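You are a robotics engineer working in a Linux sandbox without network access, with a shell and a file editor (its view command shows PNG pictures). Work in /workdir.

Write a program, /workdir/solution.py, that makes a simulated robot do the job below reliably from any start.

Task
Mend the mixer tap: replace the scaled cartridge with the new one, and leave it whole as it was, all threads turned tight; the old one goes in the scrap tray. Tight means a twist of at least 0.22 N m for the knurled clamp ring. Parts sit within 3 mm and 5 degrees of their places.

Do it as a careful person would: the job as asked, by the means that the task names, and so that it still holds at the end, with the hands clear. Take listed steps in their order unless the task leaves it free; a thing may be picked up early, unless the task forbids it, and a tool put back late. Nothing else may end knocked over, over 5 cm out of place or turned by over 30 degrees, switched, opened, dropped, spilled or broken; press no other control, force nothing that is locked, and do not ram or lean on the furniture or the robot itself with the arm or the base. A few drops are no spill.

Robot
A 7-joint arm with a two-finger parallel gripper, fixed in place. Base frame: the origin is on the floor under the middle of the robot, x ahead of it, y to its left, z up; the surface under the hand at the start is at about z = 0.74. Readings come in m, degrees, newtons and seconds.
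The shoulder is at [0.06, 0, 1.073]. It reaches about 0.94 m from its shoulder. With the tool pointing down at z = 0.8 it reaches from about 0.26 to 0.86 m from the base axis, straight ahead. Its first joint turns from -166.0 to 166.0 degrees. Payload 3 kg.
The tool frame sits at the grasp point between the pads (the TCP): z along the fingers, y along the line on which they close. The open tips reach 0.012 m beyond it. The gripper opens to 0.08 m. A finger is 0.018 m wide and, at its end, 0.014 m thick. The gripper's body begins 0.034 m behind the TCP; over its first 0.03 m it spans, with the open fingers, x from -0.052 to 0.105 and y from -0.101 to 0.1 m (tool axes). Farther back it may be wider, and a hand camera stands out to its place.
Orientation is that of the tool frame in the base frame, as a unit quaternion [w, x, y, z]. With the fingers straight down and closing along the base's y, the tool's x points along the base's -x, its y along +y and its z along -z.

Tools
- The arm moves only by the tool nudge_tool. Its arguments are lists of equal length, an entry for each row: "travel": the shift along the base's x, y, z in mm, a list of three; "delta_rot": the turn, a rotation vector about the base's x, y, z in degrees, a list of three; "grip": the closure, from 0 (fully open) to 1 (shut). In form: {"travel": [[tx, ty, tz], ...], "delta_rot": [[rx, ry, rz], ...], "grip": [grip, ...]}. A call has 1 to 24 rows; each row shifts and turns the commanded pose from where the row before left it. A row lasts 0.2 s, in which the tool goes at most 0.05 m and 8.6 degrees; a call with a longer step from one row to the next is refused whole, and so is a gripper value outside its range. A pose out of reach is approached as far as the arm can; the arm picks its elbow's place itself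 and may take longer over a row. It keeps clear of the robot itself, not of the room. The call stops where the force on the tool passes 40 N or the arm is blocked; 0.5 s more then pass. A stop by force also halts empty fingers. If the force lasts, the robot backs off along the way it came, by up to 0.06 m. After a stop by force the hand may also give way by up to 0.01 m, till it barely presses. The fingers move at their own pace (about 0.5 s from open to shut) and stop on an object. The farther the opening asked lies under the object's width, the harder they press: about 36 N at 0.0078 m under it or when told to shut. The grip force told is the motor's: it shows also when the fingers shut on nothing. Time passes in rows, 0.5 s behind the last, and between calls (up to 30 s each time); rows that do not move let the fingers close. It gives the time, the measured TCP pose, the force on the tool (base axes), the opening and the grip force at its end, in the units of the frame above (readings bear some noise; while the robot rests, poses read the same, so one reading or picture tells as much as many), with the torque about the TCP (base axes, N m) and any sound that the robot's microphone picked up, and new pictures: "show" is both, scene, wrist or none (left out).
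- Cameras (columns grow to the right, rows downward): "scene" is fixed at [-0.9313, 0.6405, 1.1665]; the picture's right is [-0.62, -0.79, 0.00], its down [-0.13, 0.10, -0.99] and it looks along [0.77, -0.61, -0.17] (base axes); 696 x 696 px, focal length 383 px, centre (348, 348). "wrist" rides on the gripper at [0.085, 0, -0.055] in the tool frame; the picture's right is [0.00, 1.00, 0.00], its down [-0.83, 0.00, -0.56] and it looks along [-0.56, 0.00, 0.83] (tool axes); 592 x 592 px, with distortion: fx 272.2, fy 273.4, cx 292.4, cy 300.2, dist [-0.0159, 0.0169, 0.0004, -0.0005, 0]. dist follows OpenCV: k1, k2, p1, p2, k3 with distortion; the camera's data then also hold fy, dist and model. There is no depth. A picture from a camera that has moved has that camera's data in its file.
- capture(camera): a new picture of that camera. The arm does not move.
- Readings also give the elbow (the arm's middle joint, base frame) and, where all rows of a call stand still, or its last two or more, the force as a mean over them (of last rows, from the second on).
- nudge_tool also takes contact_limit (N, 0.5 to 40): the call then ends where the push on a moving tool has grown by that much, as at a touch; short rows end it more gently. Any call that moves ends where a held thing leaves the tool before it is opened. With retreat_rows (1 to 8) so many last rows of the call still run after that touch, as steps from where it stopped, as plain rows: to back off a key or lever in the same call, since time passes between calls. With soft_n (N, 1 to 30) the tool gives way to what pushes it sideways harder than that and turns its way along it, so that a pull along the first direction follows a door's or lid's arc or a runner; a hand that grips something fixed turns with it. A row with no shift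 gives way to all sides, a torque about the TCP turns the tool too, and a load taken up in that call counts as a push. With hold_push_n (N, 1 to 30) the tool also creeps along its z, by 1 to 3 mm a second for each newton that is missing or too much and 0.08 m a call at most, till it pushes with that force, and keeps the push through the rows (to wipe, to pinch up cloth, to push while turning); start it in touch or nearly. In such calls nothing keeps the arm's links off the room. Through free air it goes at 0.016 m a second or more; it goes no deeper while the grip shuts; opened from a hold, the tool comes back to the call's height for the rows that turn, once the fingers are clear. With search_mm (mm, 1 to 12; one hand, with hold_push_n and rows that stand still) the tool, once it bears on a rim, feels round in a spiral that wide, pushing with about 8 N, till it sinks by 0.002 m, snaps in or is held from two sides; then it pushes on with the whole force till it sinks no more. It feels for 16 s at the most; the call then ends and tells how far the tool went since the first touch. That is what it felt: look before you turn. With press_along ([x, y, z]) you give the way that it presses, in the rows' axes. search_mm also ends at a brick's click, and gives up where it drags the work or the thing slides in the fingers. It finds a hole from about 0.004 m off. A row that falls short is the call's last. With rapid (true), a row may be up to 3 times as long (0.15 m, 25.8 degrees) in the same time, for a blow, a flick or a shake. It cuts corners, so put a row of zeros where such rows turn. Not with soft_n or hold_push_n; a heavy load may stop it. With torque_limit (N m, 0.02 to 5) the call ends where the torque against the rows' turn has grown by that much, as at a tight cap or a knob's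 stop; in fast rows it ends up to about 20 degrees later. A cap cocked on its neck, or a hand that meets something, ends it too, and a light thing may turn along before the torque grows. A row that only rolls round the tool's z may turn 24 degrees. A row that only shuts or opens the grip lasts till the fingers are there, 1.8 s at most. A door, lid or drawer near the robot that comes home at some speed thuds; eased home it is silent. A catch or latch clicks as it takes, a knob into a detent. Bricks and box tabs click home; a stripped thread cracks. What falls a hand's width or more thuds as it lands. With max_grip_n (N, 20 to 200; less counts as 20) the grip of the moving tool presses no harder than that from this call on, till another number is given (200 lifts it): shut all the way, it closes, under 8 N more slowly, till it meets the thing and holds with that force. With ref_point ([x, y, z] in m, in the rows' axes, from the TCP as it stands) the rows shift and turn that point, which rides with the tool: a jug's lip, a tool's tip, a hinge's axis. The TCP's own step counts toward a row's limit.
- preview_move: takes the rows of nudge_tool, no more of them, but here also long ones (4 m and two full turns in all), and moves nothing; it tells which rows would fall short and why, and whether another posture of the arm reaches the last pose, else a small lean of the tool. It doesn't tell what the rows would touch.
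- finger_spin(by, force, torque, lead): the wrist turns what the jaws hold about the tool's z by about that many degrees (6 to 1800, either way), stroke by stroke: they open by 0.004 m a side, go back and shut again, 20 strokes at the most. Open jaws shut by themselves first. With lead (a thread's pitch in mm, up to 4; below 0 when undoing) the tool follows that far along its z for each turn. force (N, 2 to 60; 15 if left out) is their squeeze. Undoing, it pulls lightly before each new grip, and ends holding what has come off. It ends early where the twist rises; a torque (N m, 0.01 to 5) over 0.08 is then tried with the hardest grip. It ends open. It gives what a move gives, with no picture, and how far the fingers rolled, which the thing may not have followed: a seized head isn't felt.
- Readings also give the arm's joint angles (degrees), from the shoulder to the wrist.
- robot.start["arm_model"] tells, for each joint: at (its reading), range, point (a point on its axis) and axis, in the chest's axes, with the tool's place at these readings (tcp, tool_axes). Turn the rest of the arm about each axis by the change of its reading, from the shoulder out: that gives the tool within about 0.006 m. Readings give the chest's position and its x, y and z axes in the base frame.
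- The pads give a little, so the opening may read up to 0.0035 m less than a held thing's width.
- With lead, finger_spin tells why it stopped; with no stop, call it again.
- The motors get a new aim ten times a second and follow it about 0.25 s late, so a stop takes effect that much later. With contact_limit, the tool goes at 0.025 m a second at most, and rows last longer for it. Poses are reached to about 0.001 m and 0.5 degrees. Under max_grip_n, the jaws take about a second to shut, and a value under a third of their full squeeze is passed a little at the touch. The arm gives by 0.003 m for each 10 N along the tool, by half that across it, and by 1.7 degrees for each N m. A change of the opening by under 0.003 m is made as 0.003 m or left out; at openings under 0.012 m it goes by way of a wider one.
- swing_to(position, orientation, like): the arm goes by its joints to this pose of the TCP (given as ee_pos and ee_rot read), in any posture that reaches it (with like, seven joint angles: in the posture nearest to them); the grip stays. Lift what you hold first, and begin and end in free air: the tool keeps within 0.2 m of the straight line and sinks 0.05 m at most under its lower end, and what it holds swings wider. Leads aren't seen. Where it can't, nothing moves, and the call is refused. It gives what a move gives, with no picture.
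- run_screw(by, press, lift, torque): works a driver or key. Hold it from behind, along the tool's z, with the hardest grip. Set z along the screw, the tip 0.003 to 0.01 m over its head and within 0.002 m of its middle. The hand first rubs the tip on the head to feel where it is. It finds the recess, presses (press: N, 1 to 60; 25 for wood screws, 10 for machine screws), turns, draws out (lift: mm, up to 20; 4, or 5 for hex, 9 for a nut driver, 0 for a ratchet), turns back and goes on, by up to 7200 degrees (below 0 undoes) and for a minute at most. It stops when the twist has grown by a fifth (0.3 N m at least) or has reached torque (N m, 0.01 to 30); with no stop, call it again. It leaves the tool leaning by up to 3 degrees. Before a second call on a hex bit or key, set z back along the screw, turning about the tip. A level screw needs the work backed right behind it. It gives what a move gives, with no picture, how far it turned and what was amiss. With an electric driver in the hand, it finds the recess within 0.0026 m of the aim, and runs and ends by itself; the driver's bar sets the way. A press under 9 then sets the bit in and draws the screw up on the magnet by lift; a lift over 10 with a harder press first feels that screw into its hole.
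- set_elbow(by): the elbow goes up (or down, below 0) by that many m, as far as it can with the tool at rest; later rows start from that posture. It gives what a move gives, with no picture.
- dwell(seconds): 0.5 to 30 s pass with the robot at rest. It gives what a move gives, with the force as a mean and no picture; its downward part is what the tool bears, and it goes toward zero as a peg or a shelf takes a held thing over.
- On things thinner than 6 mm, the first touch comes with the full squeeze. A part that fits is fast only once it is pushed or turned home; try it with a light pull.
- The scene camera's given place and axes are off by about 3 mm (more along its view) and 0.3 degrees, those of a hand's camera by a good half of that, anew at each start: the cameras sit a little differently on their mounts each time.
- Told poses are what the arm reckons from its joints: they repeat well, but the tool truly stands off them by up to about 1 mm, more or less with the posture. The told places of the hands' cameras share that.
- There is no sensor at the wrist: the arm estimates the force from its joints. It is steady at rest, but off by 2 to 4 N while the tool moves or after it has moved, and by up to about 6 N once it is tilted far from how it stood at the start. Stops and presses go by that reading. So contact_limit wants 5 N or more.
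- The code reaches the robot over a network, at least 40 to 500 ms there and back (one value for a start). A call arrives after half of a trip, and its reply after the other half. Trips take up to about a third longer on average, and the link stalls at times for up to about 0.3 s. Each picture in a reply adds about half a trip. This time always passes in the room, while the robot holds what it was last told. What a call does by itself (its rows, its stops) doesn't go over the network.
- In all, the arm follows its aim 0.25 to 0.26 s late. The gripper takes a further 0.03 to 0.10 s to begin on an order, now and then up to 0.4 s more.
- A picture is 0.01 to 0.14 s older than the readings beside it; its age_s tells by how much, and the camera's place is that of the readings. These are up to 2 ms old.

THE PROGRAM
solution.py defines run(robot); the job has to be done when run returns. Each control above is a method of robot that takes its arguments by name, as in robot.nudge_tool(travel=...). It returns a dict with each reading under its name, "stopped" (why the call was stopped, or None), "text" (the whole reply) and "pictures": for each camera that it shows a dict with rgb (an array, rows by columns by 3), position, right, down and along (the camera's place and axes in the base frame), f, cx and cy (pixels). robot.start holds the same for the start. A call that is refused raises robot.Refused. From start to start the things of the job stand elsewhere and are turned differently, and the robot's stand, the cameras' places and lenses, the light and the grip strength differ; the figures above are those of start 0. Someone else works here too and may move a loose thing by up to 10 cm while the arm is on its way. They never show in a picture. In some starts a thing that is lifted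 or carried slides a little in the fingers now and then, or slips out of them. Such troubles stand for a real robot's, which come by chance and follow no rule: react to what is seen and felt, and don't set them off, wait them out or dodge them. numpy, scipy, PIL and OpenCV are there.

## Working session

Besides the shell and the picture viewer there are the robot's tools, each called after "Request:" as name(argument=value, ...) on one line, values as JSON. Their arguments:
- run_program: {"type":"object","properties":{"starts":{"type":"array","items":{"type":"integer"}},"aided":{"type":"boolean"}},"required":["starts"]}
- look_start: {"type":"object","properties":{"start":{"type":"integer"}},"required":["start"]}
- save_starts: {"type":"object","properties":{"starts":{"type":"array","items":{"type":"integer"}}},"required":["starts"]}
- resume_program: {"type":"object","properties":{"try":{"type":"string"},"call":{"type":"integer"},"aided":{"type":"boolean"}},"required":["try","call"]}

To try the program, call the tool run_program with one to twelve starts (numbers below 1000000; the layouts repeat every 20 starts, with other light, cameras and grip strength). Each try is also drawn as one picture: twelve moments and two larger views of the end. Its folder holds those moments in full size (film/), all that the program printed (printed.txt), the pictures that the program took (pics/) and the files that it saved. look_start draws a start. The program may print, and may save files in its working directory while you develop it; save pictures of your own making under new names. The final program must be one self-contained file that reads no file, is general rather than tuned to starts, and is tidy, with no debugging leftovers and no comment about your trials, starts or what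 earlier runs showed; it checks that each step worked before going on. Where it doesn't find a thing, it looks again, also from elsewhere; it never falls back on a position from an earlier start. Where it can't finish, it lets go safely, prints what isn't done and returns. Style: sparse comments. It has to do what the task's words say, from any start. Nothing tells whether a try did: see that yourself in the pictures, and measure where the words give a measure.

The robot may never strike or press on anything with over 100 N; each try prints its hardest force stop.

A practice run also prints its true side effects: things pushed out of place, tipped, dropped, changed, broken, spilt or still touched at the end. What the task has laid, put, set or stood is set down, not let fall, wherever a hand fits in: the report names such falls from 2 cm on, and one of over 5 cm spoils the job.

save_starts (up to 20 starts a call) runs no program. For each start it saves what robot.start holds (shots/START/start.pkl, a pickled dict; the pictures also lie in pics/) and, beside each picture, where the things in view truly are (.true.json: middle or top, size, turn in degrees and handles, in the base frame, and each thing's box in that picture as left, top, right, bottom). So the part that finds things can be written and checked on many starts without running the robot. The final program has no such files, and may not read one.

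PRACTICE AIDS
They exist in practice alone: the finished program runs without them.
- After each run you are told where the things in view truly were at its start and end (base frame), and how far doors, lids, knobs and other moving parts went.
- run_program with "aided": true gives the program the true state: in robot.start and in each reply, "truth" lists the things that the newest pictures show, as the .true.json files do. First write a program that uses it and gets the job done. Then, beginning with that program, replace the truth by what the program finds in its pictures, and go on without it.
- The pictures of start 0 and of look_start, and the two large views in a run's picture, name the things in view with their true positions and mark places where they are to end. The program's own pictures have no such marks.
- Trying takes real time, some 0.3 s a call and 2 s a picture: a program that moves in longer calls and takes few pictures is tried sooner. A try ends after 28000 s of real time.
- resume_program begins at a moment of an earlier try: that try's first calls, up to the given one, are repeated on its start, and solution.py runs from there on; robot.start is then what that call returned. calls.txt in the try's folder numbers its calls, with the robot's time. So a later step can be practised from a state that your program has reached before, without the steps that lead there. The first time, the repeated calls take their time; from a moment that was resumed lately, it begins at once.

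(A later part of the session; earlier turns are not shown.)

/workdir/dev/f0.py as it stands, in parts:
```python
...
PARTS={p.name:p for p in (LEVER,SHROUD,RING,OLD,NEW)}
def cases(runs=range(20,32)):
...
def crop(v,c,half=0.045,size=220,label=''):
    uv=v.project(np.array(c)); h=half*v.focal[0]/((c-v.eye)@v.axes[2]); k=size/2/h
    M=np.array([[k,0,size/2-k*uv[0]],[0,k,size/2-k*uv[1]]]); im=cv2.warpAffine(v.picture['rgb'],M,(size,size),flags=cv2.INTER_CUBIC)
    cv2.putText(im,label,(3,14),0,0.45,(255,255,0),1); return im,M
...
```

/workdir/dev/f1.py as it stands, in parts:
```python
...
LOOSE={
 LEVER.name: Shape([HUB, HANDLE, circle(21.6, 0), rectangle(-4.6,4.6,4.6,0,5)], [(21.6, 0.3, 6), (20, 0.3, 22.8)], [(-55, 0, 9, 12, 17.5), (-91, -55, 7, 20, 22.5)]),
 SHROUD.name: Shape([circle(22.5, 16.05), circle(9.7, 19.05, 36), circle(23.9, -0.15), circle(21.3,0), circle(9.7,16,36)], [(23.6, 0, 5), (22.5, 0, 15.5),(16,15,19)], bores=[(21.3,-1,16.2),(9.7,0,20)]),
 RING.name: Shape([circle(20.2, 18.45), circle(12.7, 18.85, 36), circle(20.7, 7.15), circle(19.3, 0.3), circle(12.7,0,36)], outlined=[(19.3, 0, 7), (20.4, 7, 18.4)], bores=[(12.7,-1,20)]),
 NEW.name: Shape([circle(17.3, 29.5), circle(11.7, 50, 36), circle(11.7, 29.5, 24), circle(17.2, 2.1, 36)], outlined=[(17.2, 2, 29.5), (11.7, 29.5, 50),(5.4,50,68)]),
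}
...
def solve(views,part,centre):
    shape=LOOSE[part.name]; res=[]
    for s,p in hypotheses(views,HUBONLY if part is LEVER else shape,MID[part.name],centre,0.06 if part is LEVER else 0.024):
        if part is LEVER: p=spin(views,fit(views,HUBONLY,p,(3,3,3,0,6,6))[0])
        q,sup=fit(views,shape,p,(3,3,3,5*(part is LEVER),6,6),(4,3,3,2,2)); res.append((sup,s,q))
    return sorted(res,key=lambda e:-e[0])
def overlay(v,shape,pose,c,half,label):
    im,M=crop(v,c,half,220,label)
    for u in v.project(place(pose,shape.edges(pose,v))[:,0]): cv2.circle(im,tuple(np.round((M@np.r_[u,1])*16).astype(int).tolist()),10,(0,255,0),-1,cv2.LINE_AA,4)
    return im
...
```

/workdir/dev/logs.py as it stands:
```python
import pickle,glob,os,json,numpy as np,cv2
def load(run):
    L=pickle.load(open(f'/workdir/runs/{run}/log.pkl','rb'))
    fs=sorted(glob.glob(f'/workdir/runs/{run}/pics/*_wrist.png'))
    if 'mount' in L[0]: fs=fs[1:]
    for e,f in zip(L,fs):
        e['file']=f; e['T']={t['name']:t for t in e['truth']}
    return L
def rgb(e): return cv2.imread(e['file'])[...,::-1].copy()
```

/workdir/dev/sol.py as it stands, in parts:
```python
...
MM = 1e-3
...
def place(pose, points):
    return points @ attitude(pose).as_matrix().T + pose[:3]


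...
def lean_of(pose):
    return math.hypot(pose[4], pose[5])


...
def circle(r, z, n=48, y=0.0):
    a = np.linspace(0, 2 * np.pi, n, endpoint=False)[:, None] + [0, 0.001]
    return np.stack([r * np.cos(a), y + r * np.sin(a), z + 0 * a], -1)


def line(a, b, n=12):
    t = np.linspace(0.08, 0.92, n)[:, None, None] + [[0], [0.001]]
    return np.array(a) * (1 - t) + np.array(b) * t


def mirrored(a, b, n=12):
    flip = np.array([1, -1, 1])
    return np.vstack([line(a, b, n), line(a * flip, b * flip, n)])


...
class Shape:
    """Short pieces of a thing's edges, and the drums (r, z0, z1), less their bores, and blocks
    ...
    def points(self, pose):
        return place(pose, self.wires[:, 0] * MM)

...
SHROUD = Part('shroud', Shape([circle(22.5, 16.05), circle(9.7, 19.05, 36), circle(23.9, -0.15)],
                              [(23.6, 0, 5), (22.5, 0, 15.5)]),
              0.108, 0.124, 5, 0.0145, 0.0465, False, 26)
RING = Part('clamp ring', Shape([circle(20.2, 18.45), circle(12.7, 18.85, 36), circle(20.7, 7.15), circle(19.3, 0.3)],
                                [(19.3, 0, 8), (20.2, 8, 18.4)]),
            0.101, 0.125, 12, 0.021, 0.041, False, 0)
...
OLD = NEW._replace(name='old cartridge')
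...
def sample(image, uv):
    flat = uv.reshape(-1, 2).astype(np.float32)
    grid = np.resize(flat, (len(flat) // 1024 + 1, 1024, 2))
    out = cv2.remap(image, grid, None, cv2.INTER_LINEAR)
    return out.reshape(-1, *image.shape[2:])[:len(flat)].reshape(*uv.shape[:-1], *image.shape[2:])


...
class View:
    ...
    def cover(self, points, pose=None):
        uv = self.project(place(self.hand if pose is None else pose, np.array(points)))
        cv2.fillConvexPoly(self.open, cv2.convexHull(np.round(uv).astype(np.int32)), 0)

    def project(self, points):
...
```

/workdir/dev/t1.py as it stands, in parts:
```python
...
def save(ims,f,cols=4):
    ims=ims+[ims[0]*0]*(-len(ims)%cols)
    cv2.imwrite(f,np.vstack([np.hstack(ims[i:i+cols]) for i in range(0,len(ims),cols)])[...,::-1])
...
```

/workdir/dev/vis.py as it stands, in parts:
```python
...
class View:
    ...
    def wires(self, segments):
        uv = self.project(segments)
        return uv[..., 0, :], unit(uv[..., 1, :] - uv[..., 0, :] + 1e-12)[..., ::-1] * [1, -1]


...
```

View /tmp/old.png

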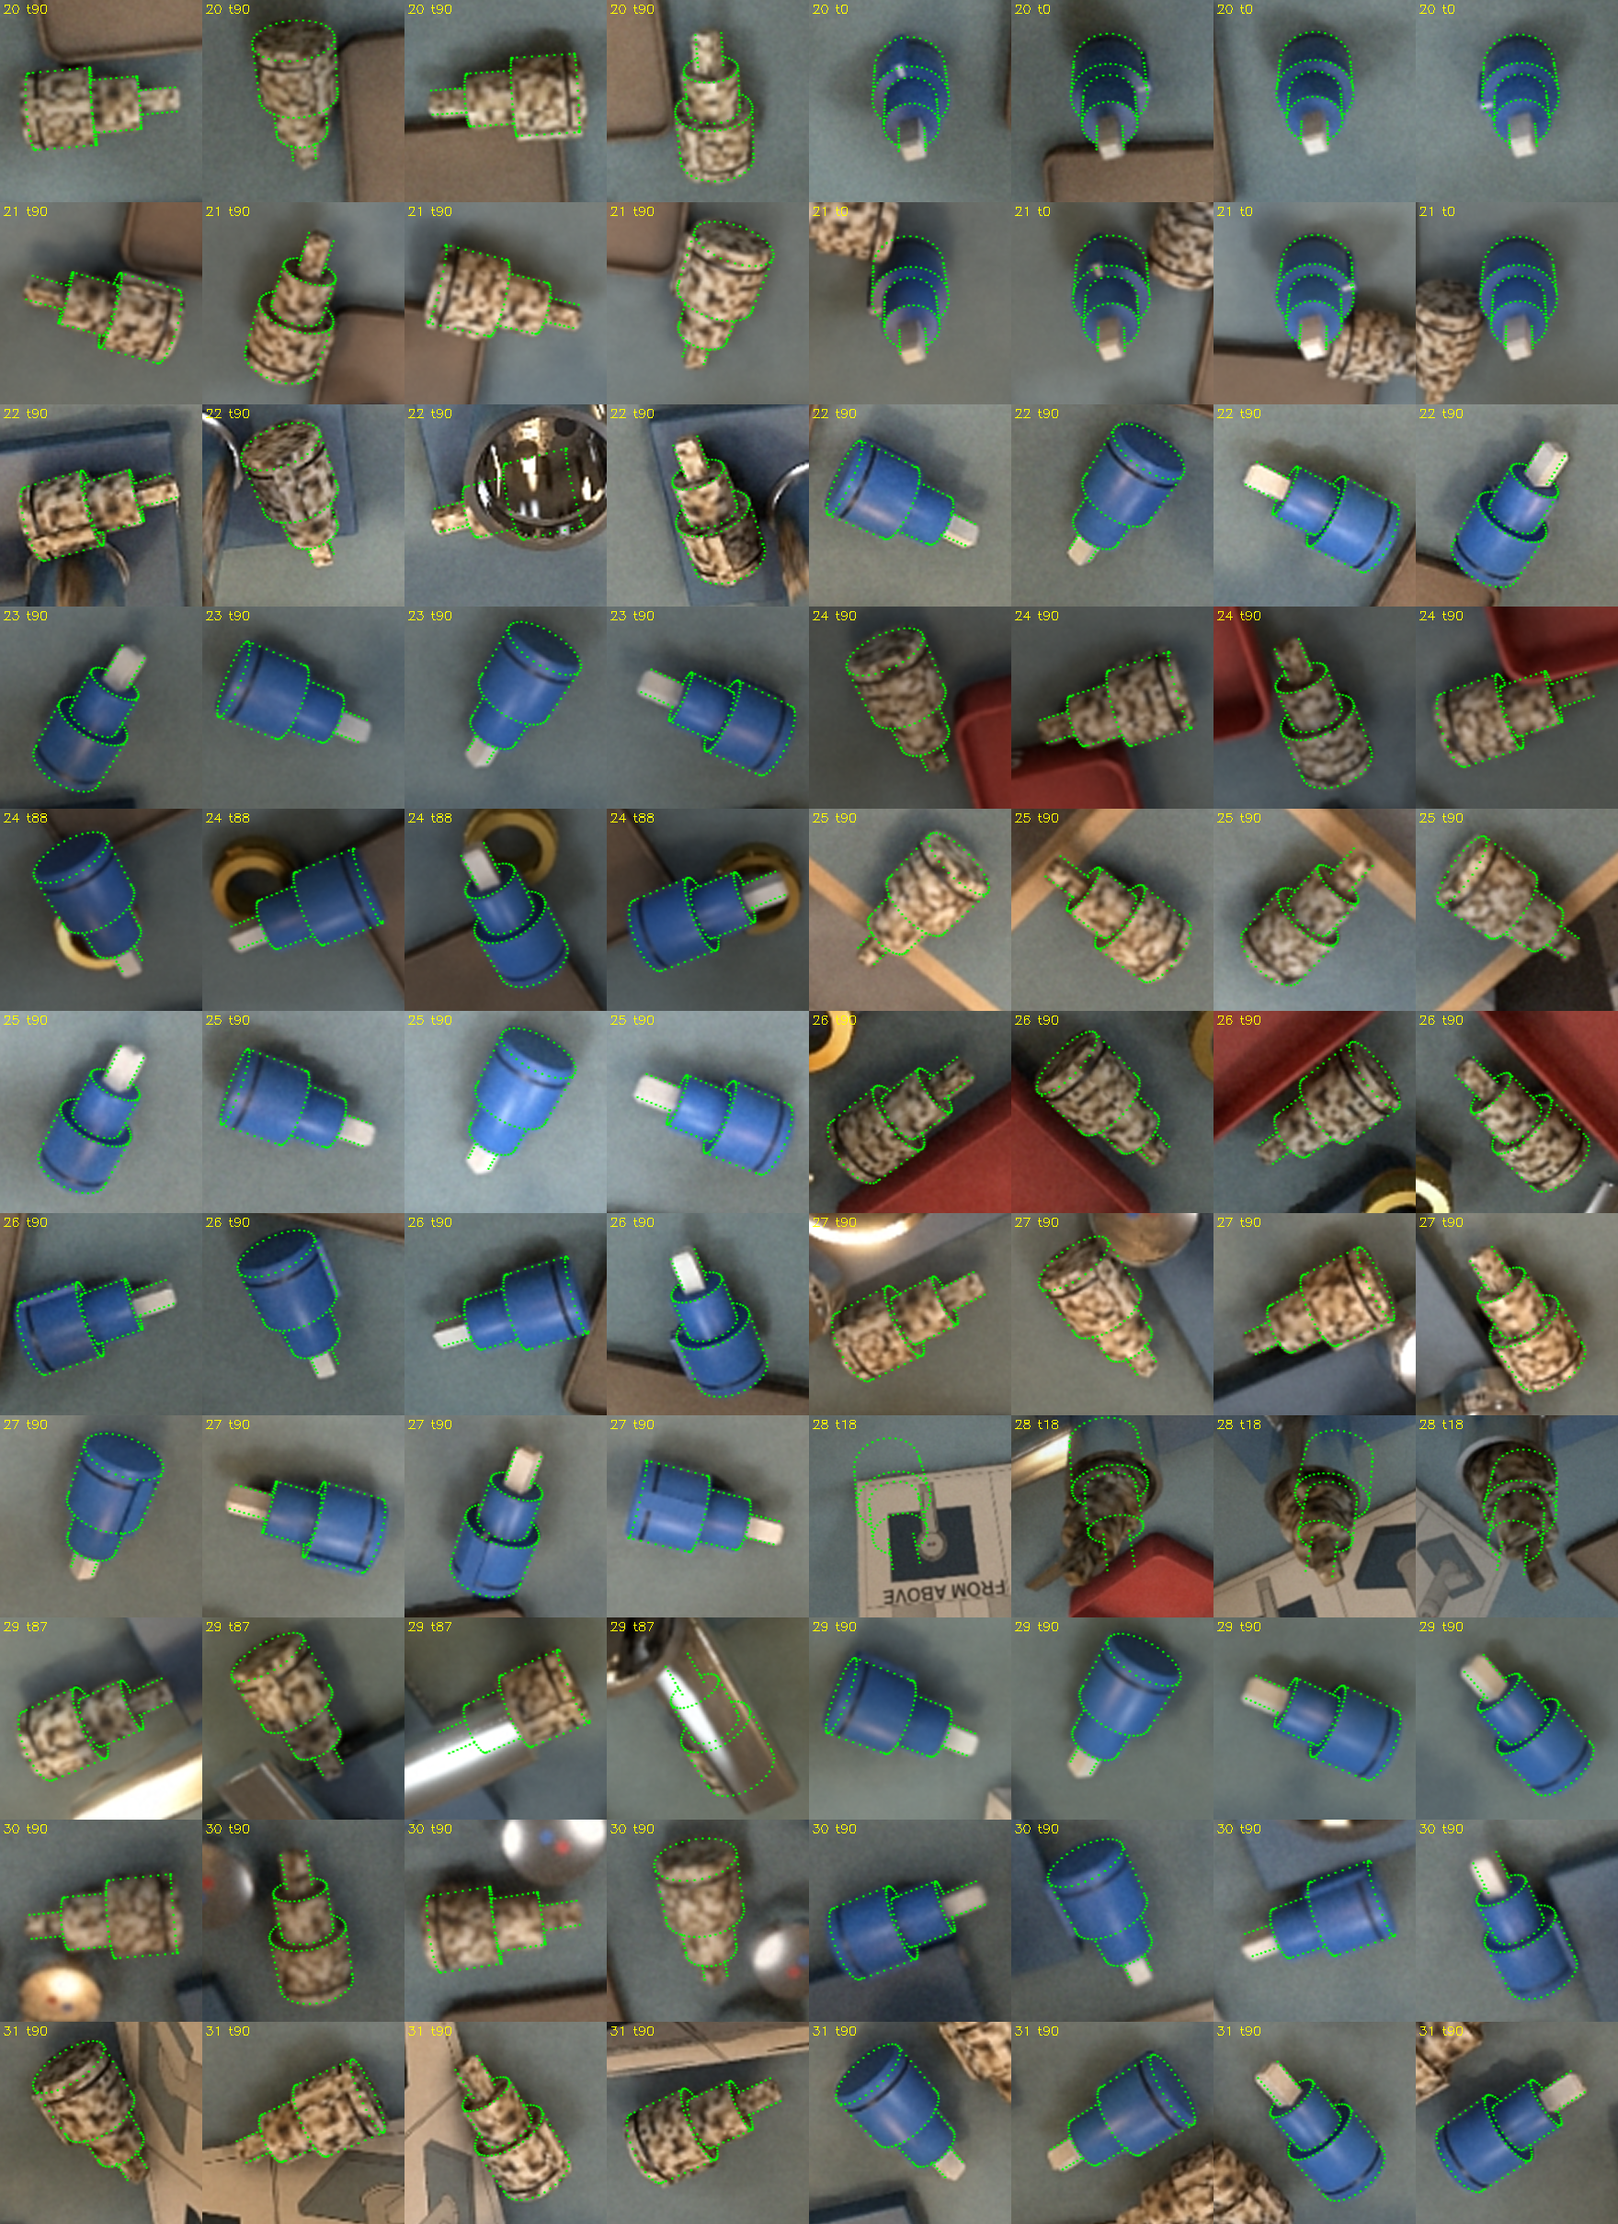

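```bash
cd /workdir/dev; cat > f3.py <<'E'
from f1 import *
def news(view,before):
    now,then=(np.linalg.norm(np.hypot(v.gx,v.gy),axis=-1) for v in (view,before))
    fresh=np.clip(now-1.3*cv2.dilate(then,np.ones((5,5)))-0.02,0,0.04)/0.04*view.open
    return np.sqrt(cv2.GaussianBlur(fresh,(0,0),7))
def spot_changes(views,befores,tap,count=4):
    grid=np.mgrid[-0.28:0.17:0.005,-0.45:0.45:0.005,0.015:0.1:0.02].reshape(3,-1).T
    grid=grid[(grid[:,2]<0.04)|((abs(grid[:,1])<0.03)&(abs(grid[:,0]+0.06)<0.05))]
    spots=place(tap,grid); maps=[news(v,b) for v,b in zip(views,befores)]; uvs=[v.project(spots) for v in views]
    out=[]
    for _ in range(count):
        sc=sum(sample(m,uv) for m,uv in zip(maps,uvs)); i=sc.argmax(); out.append((sc[i],spots[i]))
        for m,uv in zip(maps,uvs): cv2.circle(m,tuple(uv[i].astype(int).tolist()),32,0.0,-1)
    return out
if __name__=='__main__':
    R={}
    for f in ('shroud','lever','old'): R.update(pickle.load(open(f'/tmp/{f}.pkl','rb')))
    ims=[]
    for c in cases():
        part=c['part']; views=[mk(e,c['mount']) for e in c['over']]; bef=[mk(e,c['mount']) for e in c['ref']]
        for v in views:
            v.cover(np.vstack([circle(30,z)[:,0] for z in (100,142)])*MM,c['tap'])
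            for p in PARTS.values():
                if p is part: break
                if (c['s'],p.name) in R: v.cover(np.vstack([p.shape.wires[:,0]+d for d in np.vstack([np.eye(3),-np.eye(3)])*6])*MM,R[c['s'],p.name])
        ctr=np.array(c['t']['centre']); out=spot_changes(views,bef,c['tap'])
        print(c['s'],part.name,' | '.join('%.2f %s'%(s,np.round((p-ctr)*1000).astype(int) if np.linalg.norm(p-ctr)<0.07 else 'far') for s,p in out))
        if c['s'] in (23,26) and part in (SHROUD,RING): 
            for v,b in zip(views,bef): ims.append(cv2.resize(np.clip(v.picture['rgb']*0.6+news(v,b)[...,None]*[300,0,0],0,255).astype('u1'),(440,440)))
    save(ims,'/tmp/a.png',4)
E
python3 f3.py
```

```text
20 lever 1.40 [-17   4   0] | 1.31 [ 40 -18   0] | 1.25 [12  4  0] | 1.00 [-9 32  0]
20 shroud 1.58 [11  8  6] | 1.17 [-17 -20  26] | 0.56 far | 0.47 [-42  12  26]
20 clamp ring 1.82 [ 3 -7 25] | 0.69 [ 28 -39  25] | 0.58 [-32  -7   5] | 0.54 [-15  24  25]
20 old cartridge 1.73 [ -1 -27  -3] | 1.21 [23 19 -3] | 0.90 far | 0.80 far
20 new cartridge 1.58 [ 12  -1 -19] | 1.24 far | 0.69 far | 0.41 far
21 lever 1.77 [17 27  1] | 1.56 [ -3 -13   1] | 1.35 [-18 -48   1] | 0.67 [-8 52 21]
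21 shroud 1.79 [-9 -9 -4] | 1.42 [26 -9 -4] | 1.24 [-4 21 -4] | 0.65 far
21 clamp ring 1.88 [ 6  3 -5] | 0.60 [-44  18  -5] | 0.52 far | 0.45 far
21 old cartridge 1.82 [22 16 -2] | 0.93 [-3 -9 -2] | 0.62 far | 0.56 far
21 new cartridge 1.75 [  2  -9 -18] | 1.14 [ -8  26 -18] | 0.95 far | 0.72 [-18 -39 -18]
22 lever 1.50 [13 17  0] | 1.22 [  6 -18   0] | 1.02 [ -1 -46   0] | 1.00 [24 49  0]
22 shroud 1.79 [ 2 -6  6] | 0.85 [-23  26   6] | 0.49 [30 22  6] | 0.31 far
22 clamp ring 1.52 [16 -2 -4] | 1.05 [-40 -31  -4] | 0.65 [-12  33  -4] | 0.53 far
22 old cartridge 1.54 [-17 -19   0] | 1.04 far | 0.56 [ 26  30 -20] | 0.49 far
22 new cartridge 1.87 [-10 -11  -2] | 1.01 far | 0.80 [36 -7 18] | 0.64 [-46  24  -2]
23 lever 1.84 [-32  13  18] | 1.22 [ 21 -19  -2] | 0.82 far | 0.57 far
23 shroud 1.75 [  5 -10  26] | 0.61 far | 0.55 [-33 -13   6] | 0.47 far
23 clamp ring 1.82 [-5 -1 25] | 1.00 [  9 -36  25] | 0.80 [-16  24   5] | 0.53 [ 37 -15  25]
23 new cartridge 1.76 [-2  1 -2] | 0.80 far | 0.52 far | 0.48 [ 30 -45  -2]
24 lever 1.71 [-6 17  0] | 1.59 [  4 -18   0] | 1.27 [ 14 -53   0] | 0.99 [-1 52 20]
24 shroud 0.93 [13  3  6] | 0.75 [-12  18   6] | 0.70 [-17  -7   6] | 0.59 far
24 clamp ring 1.91 [5 1 6] | 0.47 far | 0.44 [ -5 -39   6] | 0.37 far
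24 old cartridge 1.83 [-24   8  -2] | 1.29 [ 16 -12  -2] | 0.51 far | 0.50 far
24 new cartridge 1.53 [-35  13 -15] | 0.95 [ 10  18 -15] | 0.63 [-50  -2   5] | 0.62 far
25 lever 1.35 [31  0 -1] | 1.23 [-50  18  -1] | 1.23 [-8 11 -1] | 0.61 [ 38 -35  19]
25 shroud 1.57 [-14   7  -5] | 0.94 [ 18 -11  15] | 0.46 [-46  39  15] | 0.36 [14 42 -5]
25 clamp ring 0.95 [ 7  0 -6] | 0.46 far | 0.44 far | 0.41 far
25 old cartridge 1.86 [ 19 -16  16] | 1.70 [-2 -2 16] | 0.83 [ -2 -37  16] | 0.72 [19 12 16]
25 new cartridge 1.81 [-3  3 -2] | 0.74 [-49 -29  -2] | 0.62 far | 0.47 far
26 lever 1.71 [11 -5  3] | 1.27 [-35  13   3] | 0.91 [ 57 -16   3] | 0.56 [-60  -5   3]
26 shroud 1.73 [-14   9  -4] | 0.60 [25 13 16] | 0.51 [  0 -40  -4] | 0.31 far
26 clamp ring 1.74 [-1  2  9] | 0.85 far | 0.73 far | 0.59 far
26 old cartridge 1.76 [-19 -10  -2] | 1.46 [16 19 -2] | 0.67 far | 0.61 far
26 new cartridge 1.79 [-6 -8 -2] | 0.77 [29 42 -2] | 0.59 far | 0.55 far
27 lever 1.63 [-18  -8   2] | 1.49 [25  6 22] | 1.29 [-50 -26   2] | 0.57 far
27 shroud 1.69 [ 4 -3 10] | 0.54 far | 0.54 far | 0.51 [ 39 -10  50]
27 old cartridge 1.72 [ -5 -23  -3] | 1.17 [23 20 -3] | 0.45 far | 0.35 far
27 new cartridge 1.83 [ 2 -2 -3] | 1.36 [-5 33 17] | 0.87 [-33  19  -3] | 0.48 [ 16 -45  -3]
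28 lever 1.79 [-1  2  3] | 1.22 [13 37  3] | 0.93 [-30 -20   3] | 0.71 [-19 -51  23]
28 shroud 1.74 [-9 -1 26] | 1.49 [15 17  6] | 0.81 [ 19 -22  26] | 0.64 [-34  24  26]
28 clamp ring 1.94 [ 1  0 -6] | 0.54 far | 0.48 far | 0.46 [ 1 35 14]
28 old cartridge 1.77 far | 1.43 far | 1.40 far | 1.36 far
29 lever 1.41 [21 -1 -4] | 1.05 far | 0.97 far | 0.93 far
29 shroud 1.80 [-10   7   6] | 1.40 [ 18 -21   6] | 0.93 [22 11 26] | 0.81 [-20 -24   6]
29 clamp ring 1.79 [12 -7 -1] | 1.12 far | 1.08 [-20  18  -1] | 0.62 far
29 old cartridge 1.80 [-19 -16  -5] | 1.11 far | 0.90 far | 0.81 far
29 new cartridge 1.94 [-11 -11  -2] | 1.14 far | 0.72 [ 42 -15  18] | 0.58 far
30 lever 1.69 [ 3 39  0] | 1.48 [ -5 -32   0] | 0.91 [20 -7  0] | 0.75 far
30 shroud 1.76 [-3 15  6] | 1.48 [ 22 -17   6] | 1.24 [-14 -17   6] | 0.56 [32 15 26]
30 clamp ring 1.74 [-8 11  5] | 0.75 [ 13 -17   5] | 0.73 [23 22  5] | 0.51 far
30 old cartridge 1.80 [22  3 -2] | 1.61 [-20 -11  -2] | 0.72 [-6 39 -2] | 0.52 far
30 new cartridge 1.17 [-19  -3  18] | 0.74 far | 0.60 far | 0.60 [-15 -49  -2]
31 lever 1.65 [ -2 -23   4] | 1.55 [-12  38   4] | 0.71 [ 12 -65   4] | 0.62 [23  9  4]
31 shroud 1.46 [-12 -12  26] | 0.58 [ 23 -19  26] | 0.44 [-34  23  46] | 0.38 far
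31 clamp ring 1.83 [ 3 -4  5] | 0.53 far | 0.51 far | 0.44 far
31 old cartridge 1.53 [-24  -8  -3] | 0.64 far | 0.56 far | 0.45 far
31 new cartridge 1.81 [-22   7  -2] | 0.71 [ 31 -11  -2] | 0.69 far | 0.64 far
```

View /tmp/a.png

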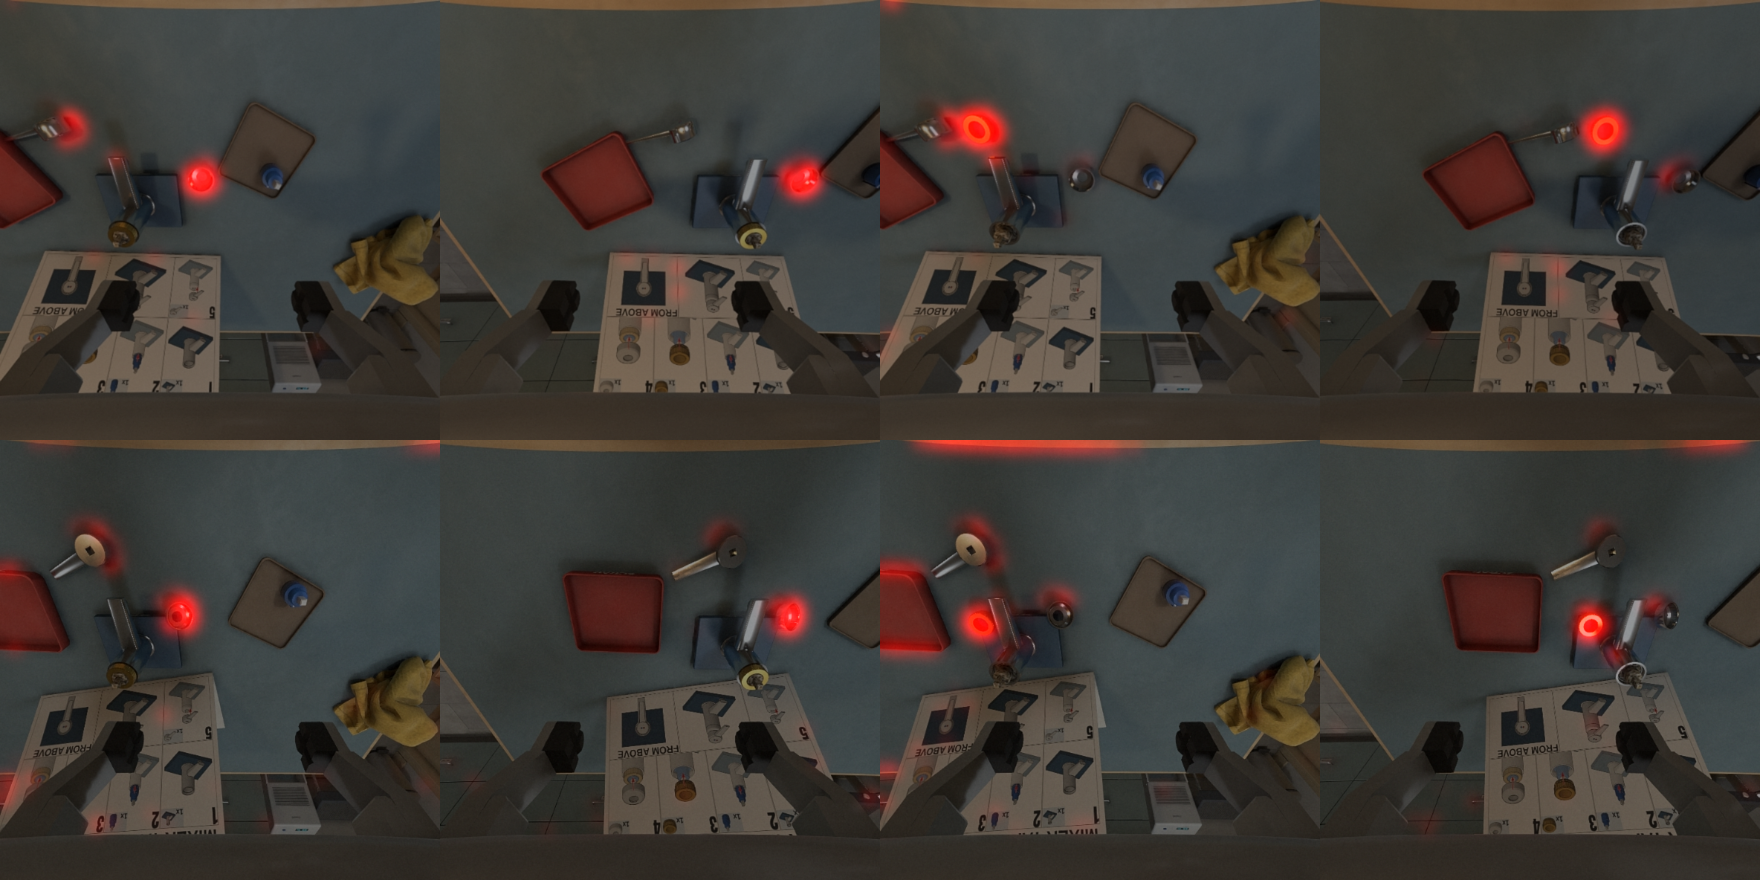

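```bash
cd /workdir/dev; ls ../runs/021_start28/pics | head -5; cat ../runs/021_start28/pics/003_wrist.json | head -c 600; python3 - <<'E'
s=open('logs.py').read()
old=s[s.index("    if 'mount' in L[0]"):s.index("    return L")]
new='''    pos=[np.array(json.load(open(f[:-3]+'json'))['position']) for f in fs]; k=int('mount' in L[0])
    for e in L:
        while np.abs(pos[k]-e['cam']['position']).max()>2e-4: k+=1
        e['file']=fs[k]; k+=1; e['T']={t['name']:t for t in e['truth']}
'''
open('logs.py','w').write(s.replace(old,new))
E
python3 - <<'E'
from f1 import *
ims=[]
for c in cases([28]):
    part=c['part']
    if part is not OLD: continue
    ctr=np.array(c['t']['centre']); views=[mk(e,c['mount']) for e in c['close']]
    res=solve(views,part,c['tap'][:3]+[0,0,0.125]); sup,s,q=res[0]
    print([(round(r[0],2),round(lean_of(r[2]))) for r in res],place(q,Z*0.034)-ctr)
    for v in views: ims.append(cv2.resize(overlay(v,LOOSE[part.name],q,ctr,0.06,''),(440,440)))
save(ims,'/tmp/a.png',4)
E
```

```text
000_scene.json
000_scene.png
000_wrist.json
000_wrist.png
001_wrist.json
{"position": [0.416, 0.1067, 1.1652], "right": [-0.2858, 0.9583, -0.0005], "down": [0.7915, 0.2363, 0.5637], "along": [0.5403, 0.1606, -0.826], "f": 272.2, "cx": 292.4, "cy": 300.2, "fy": 273.4, "dist": [-0.0159, 0.0169, 0.0004, -0.0005, 0], "model": "radial", "age_s": 0.03}[(0.58, 18), (0.42, 32), (0.39, 18), (0.37, 143), (0.35, 16), (0.34, 139), (0.34, 6), (0.33, 163), (0.32, 138), (0.3, 107)] [0. 0. 0.]
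```

View /tmp/a.png

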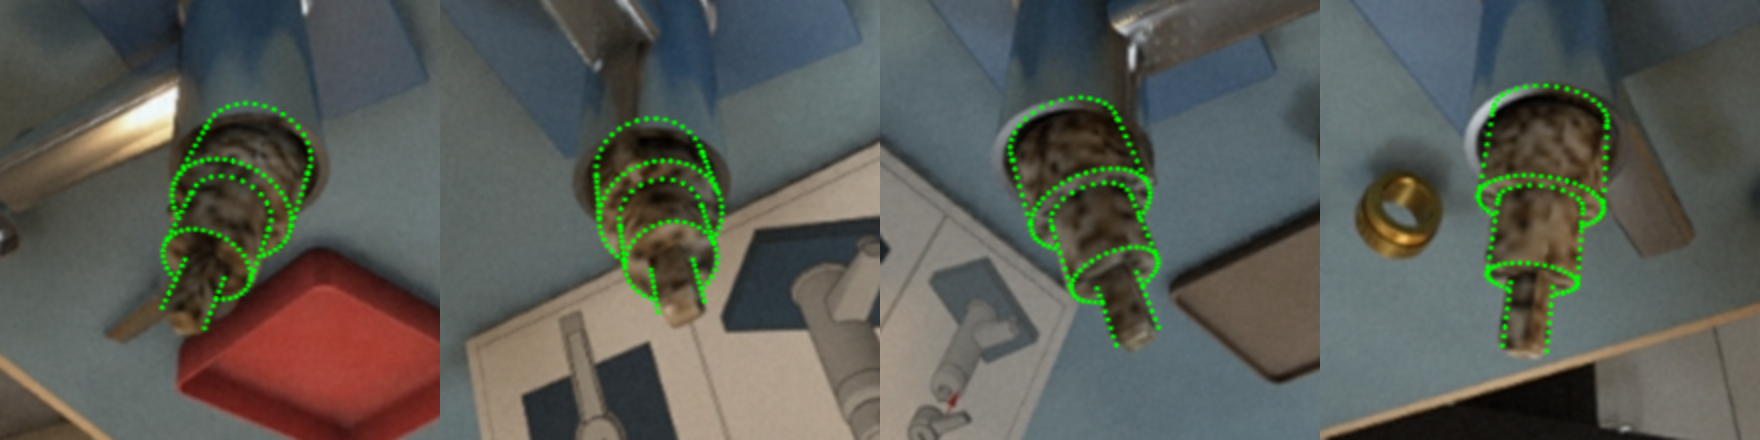

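```bash
cd /workdir/dev; python3 - <<'E'
from f1 import *
ims=[]
SP=Shape([mirrored((-24,14,60),(-108,14,75),20),mirrored((-24,14,46),(-108,14,61),20),line((-108,-14,75),(-108,14,75)),line((-108,-14,61),(-108,14,61))])
for s in (22,25):
    L=load(f'021_start{s}'); tap=L[-1]['tap']; m=L[-1]['mount']
    for e in [e for e in L if e['tag'].startswith('calibrate')][:4]+[e for e in L if e['tag']=='ref']:
        v=mk(e,m); c=place(tap,np.array([-0.06,0,0.06])); im,M=crop(v,c,0.075,560)
        for u in v.project(SP.points(tap)): cv2.circle(im,tuple(np.round((M@np.r_[u,1])*16).astype(int).tolist()),14,(0,255,0),-1,cv2.LINE_AA,4)
        ims.append(im)
save([ims[i] for i in (0,2,4,5,6,8)],'/tmp/a.png',3)
E
```

```text
(no output)
```

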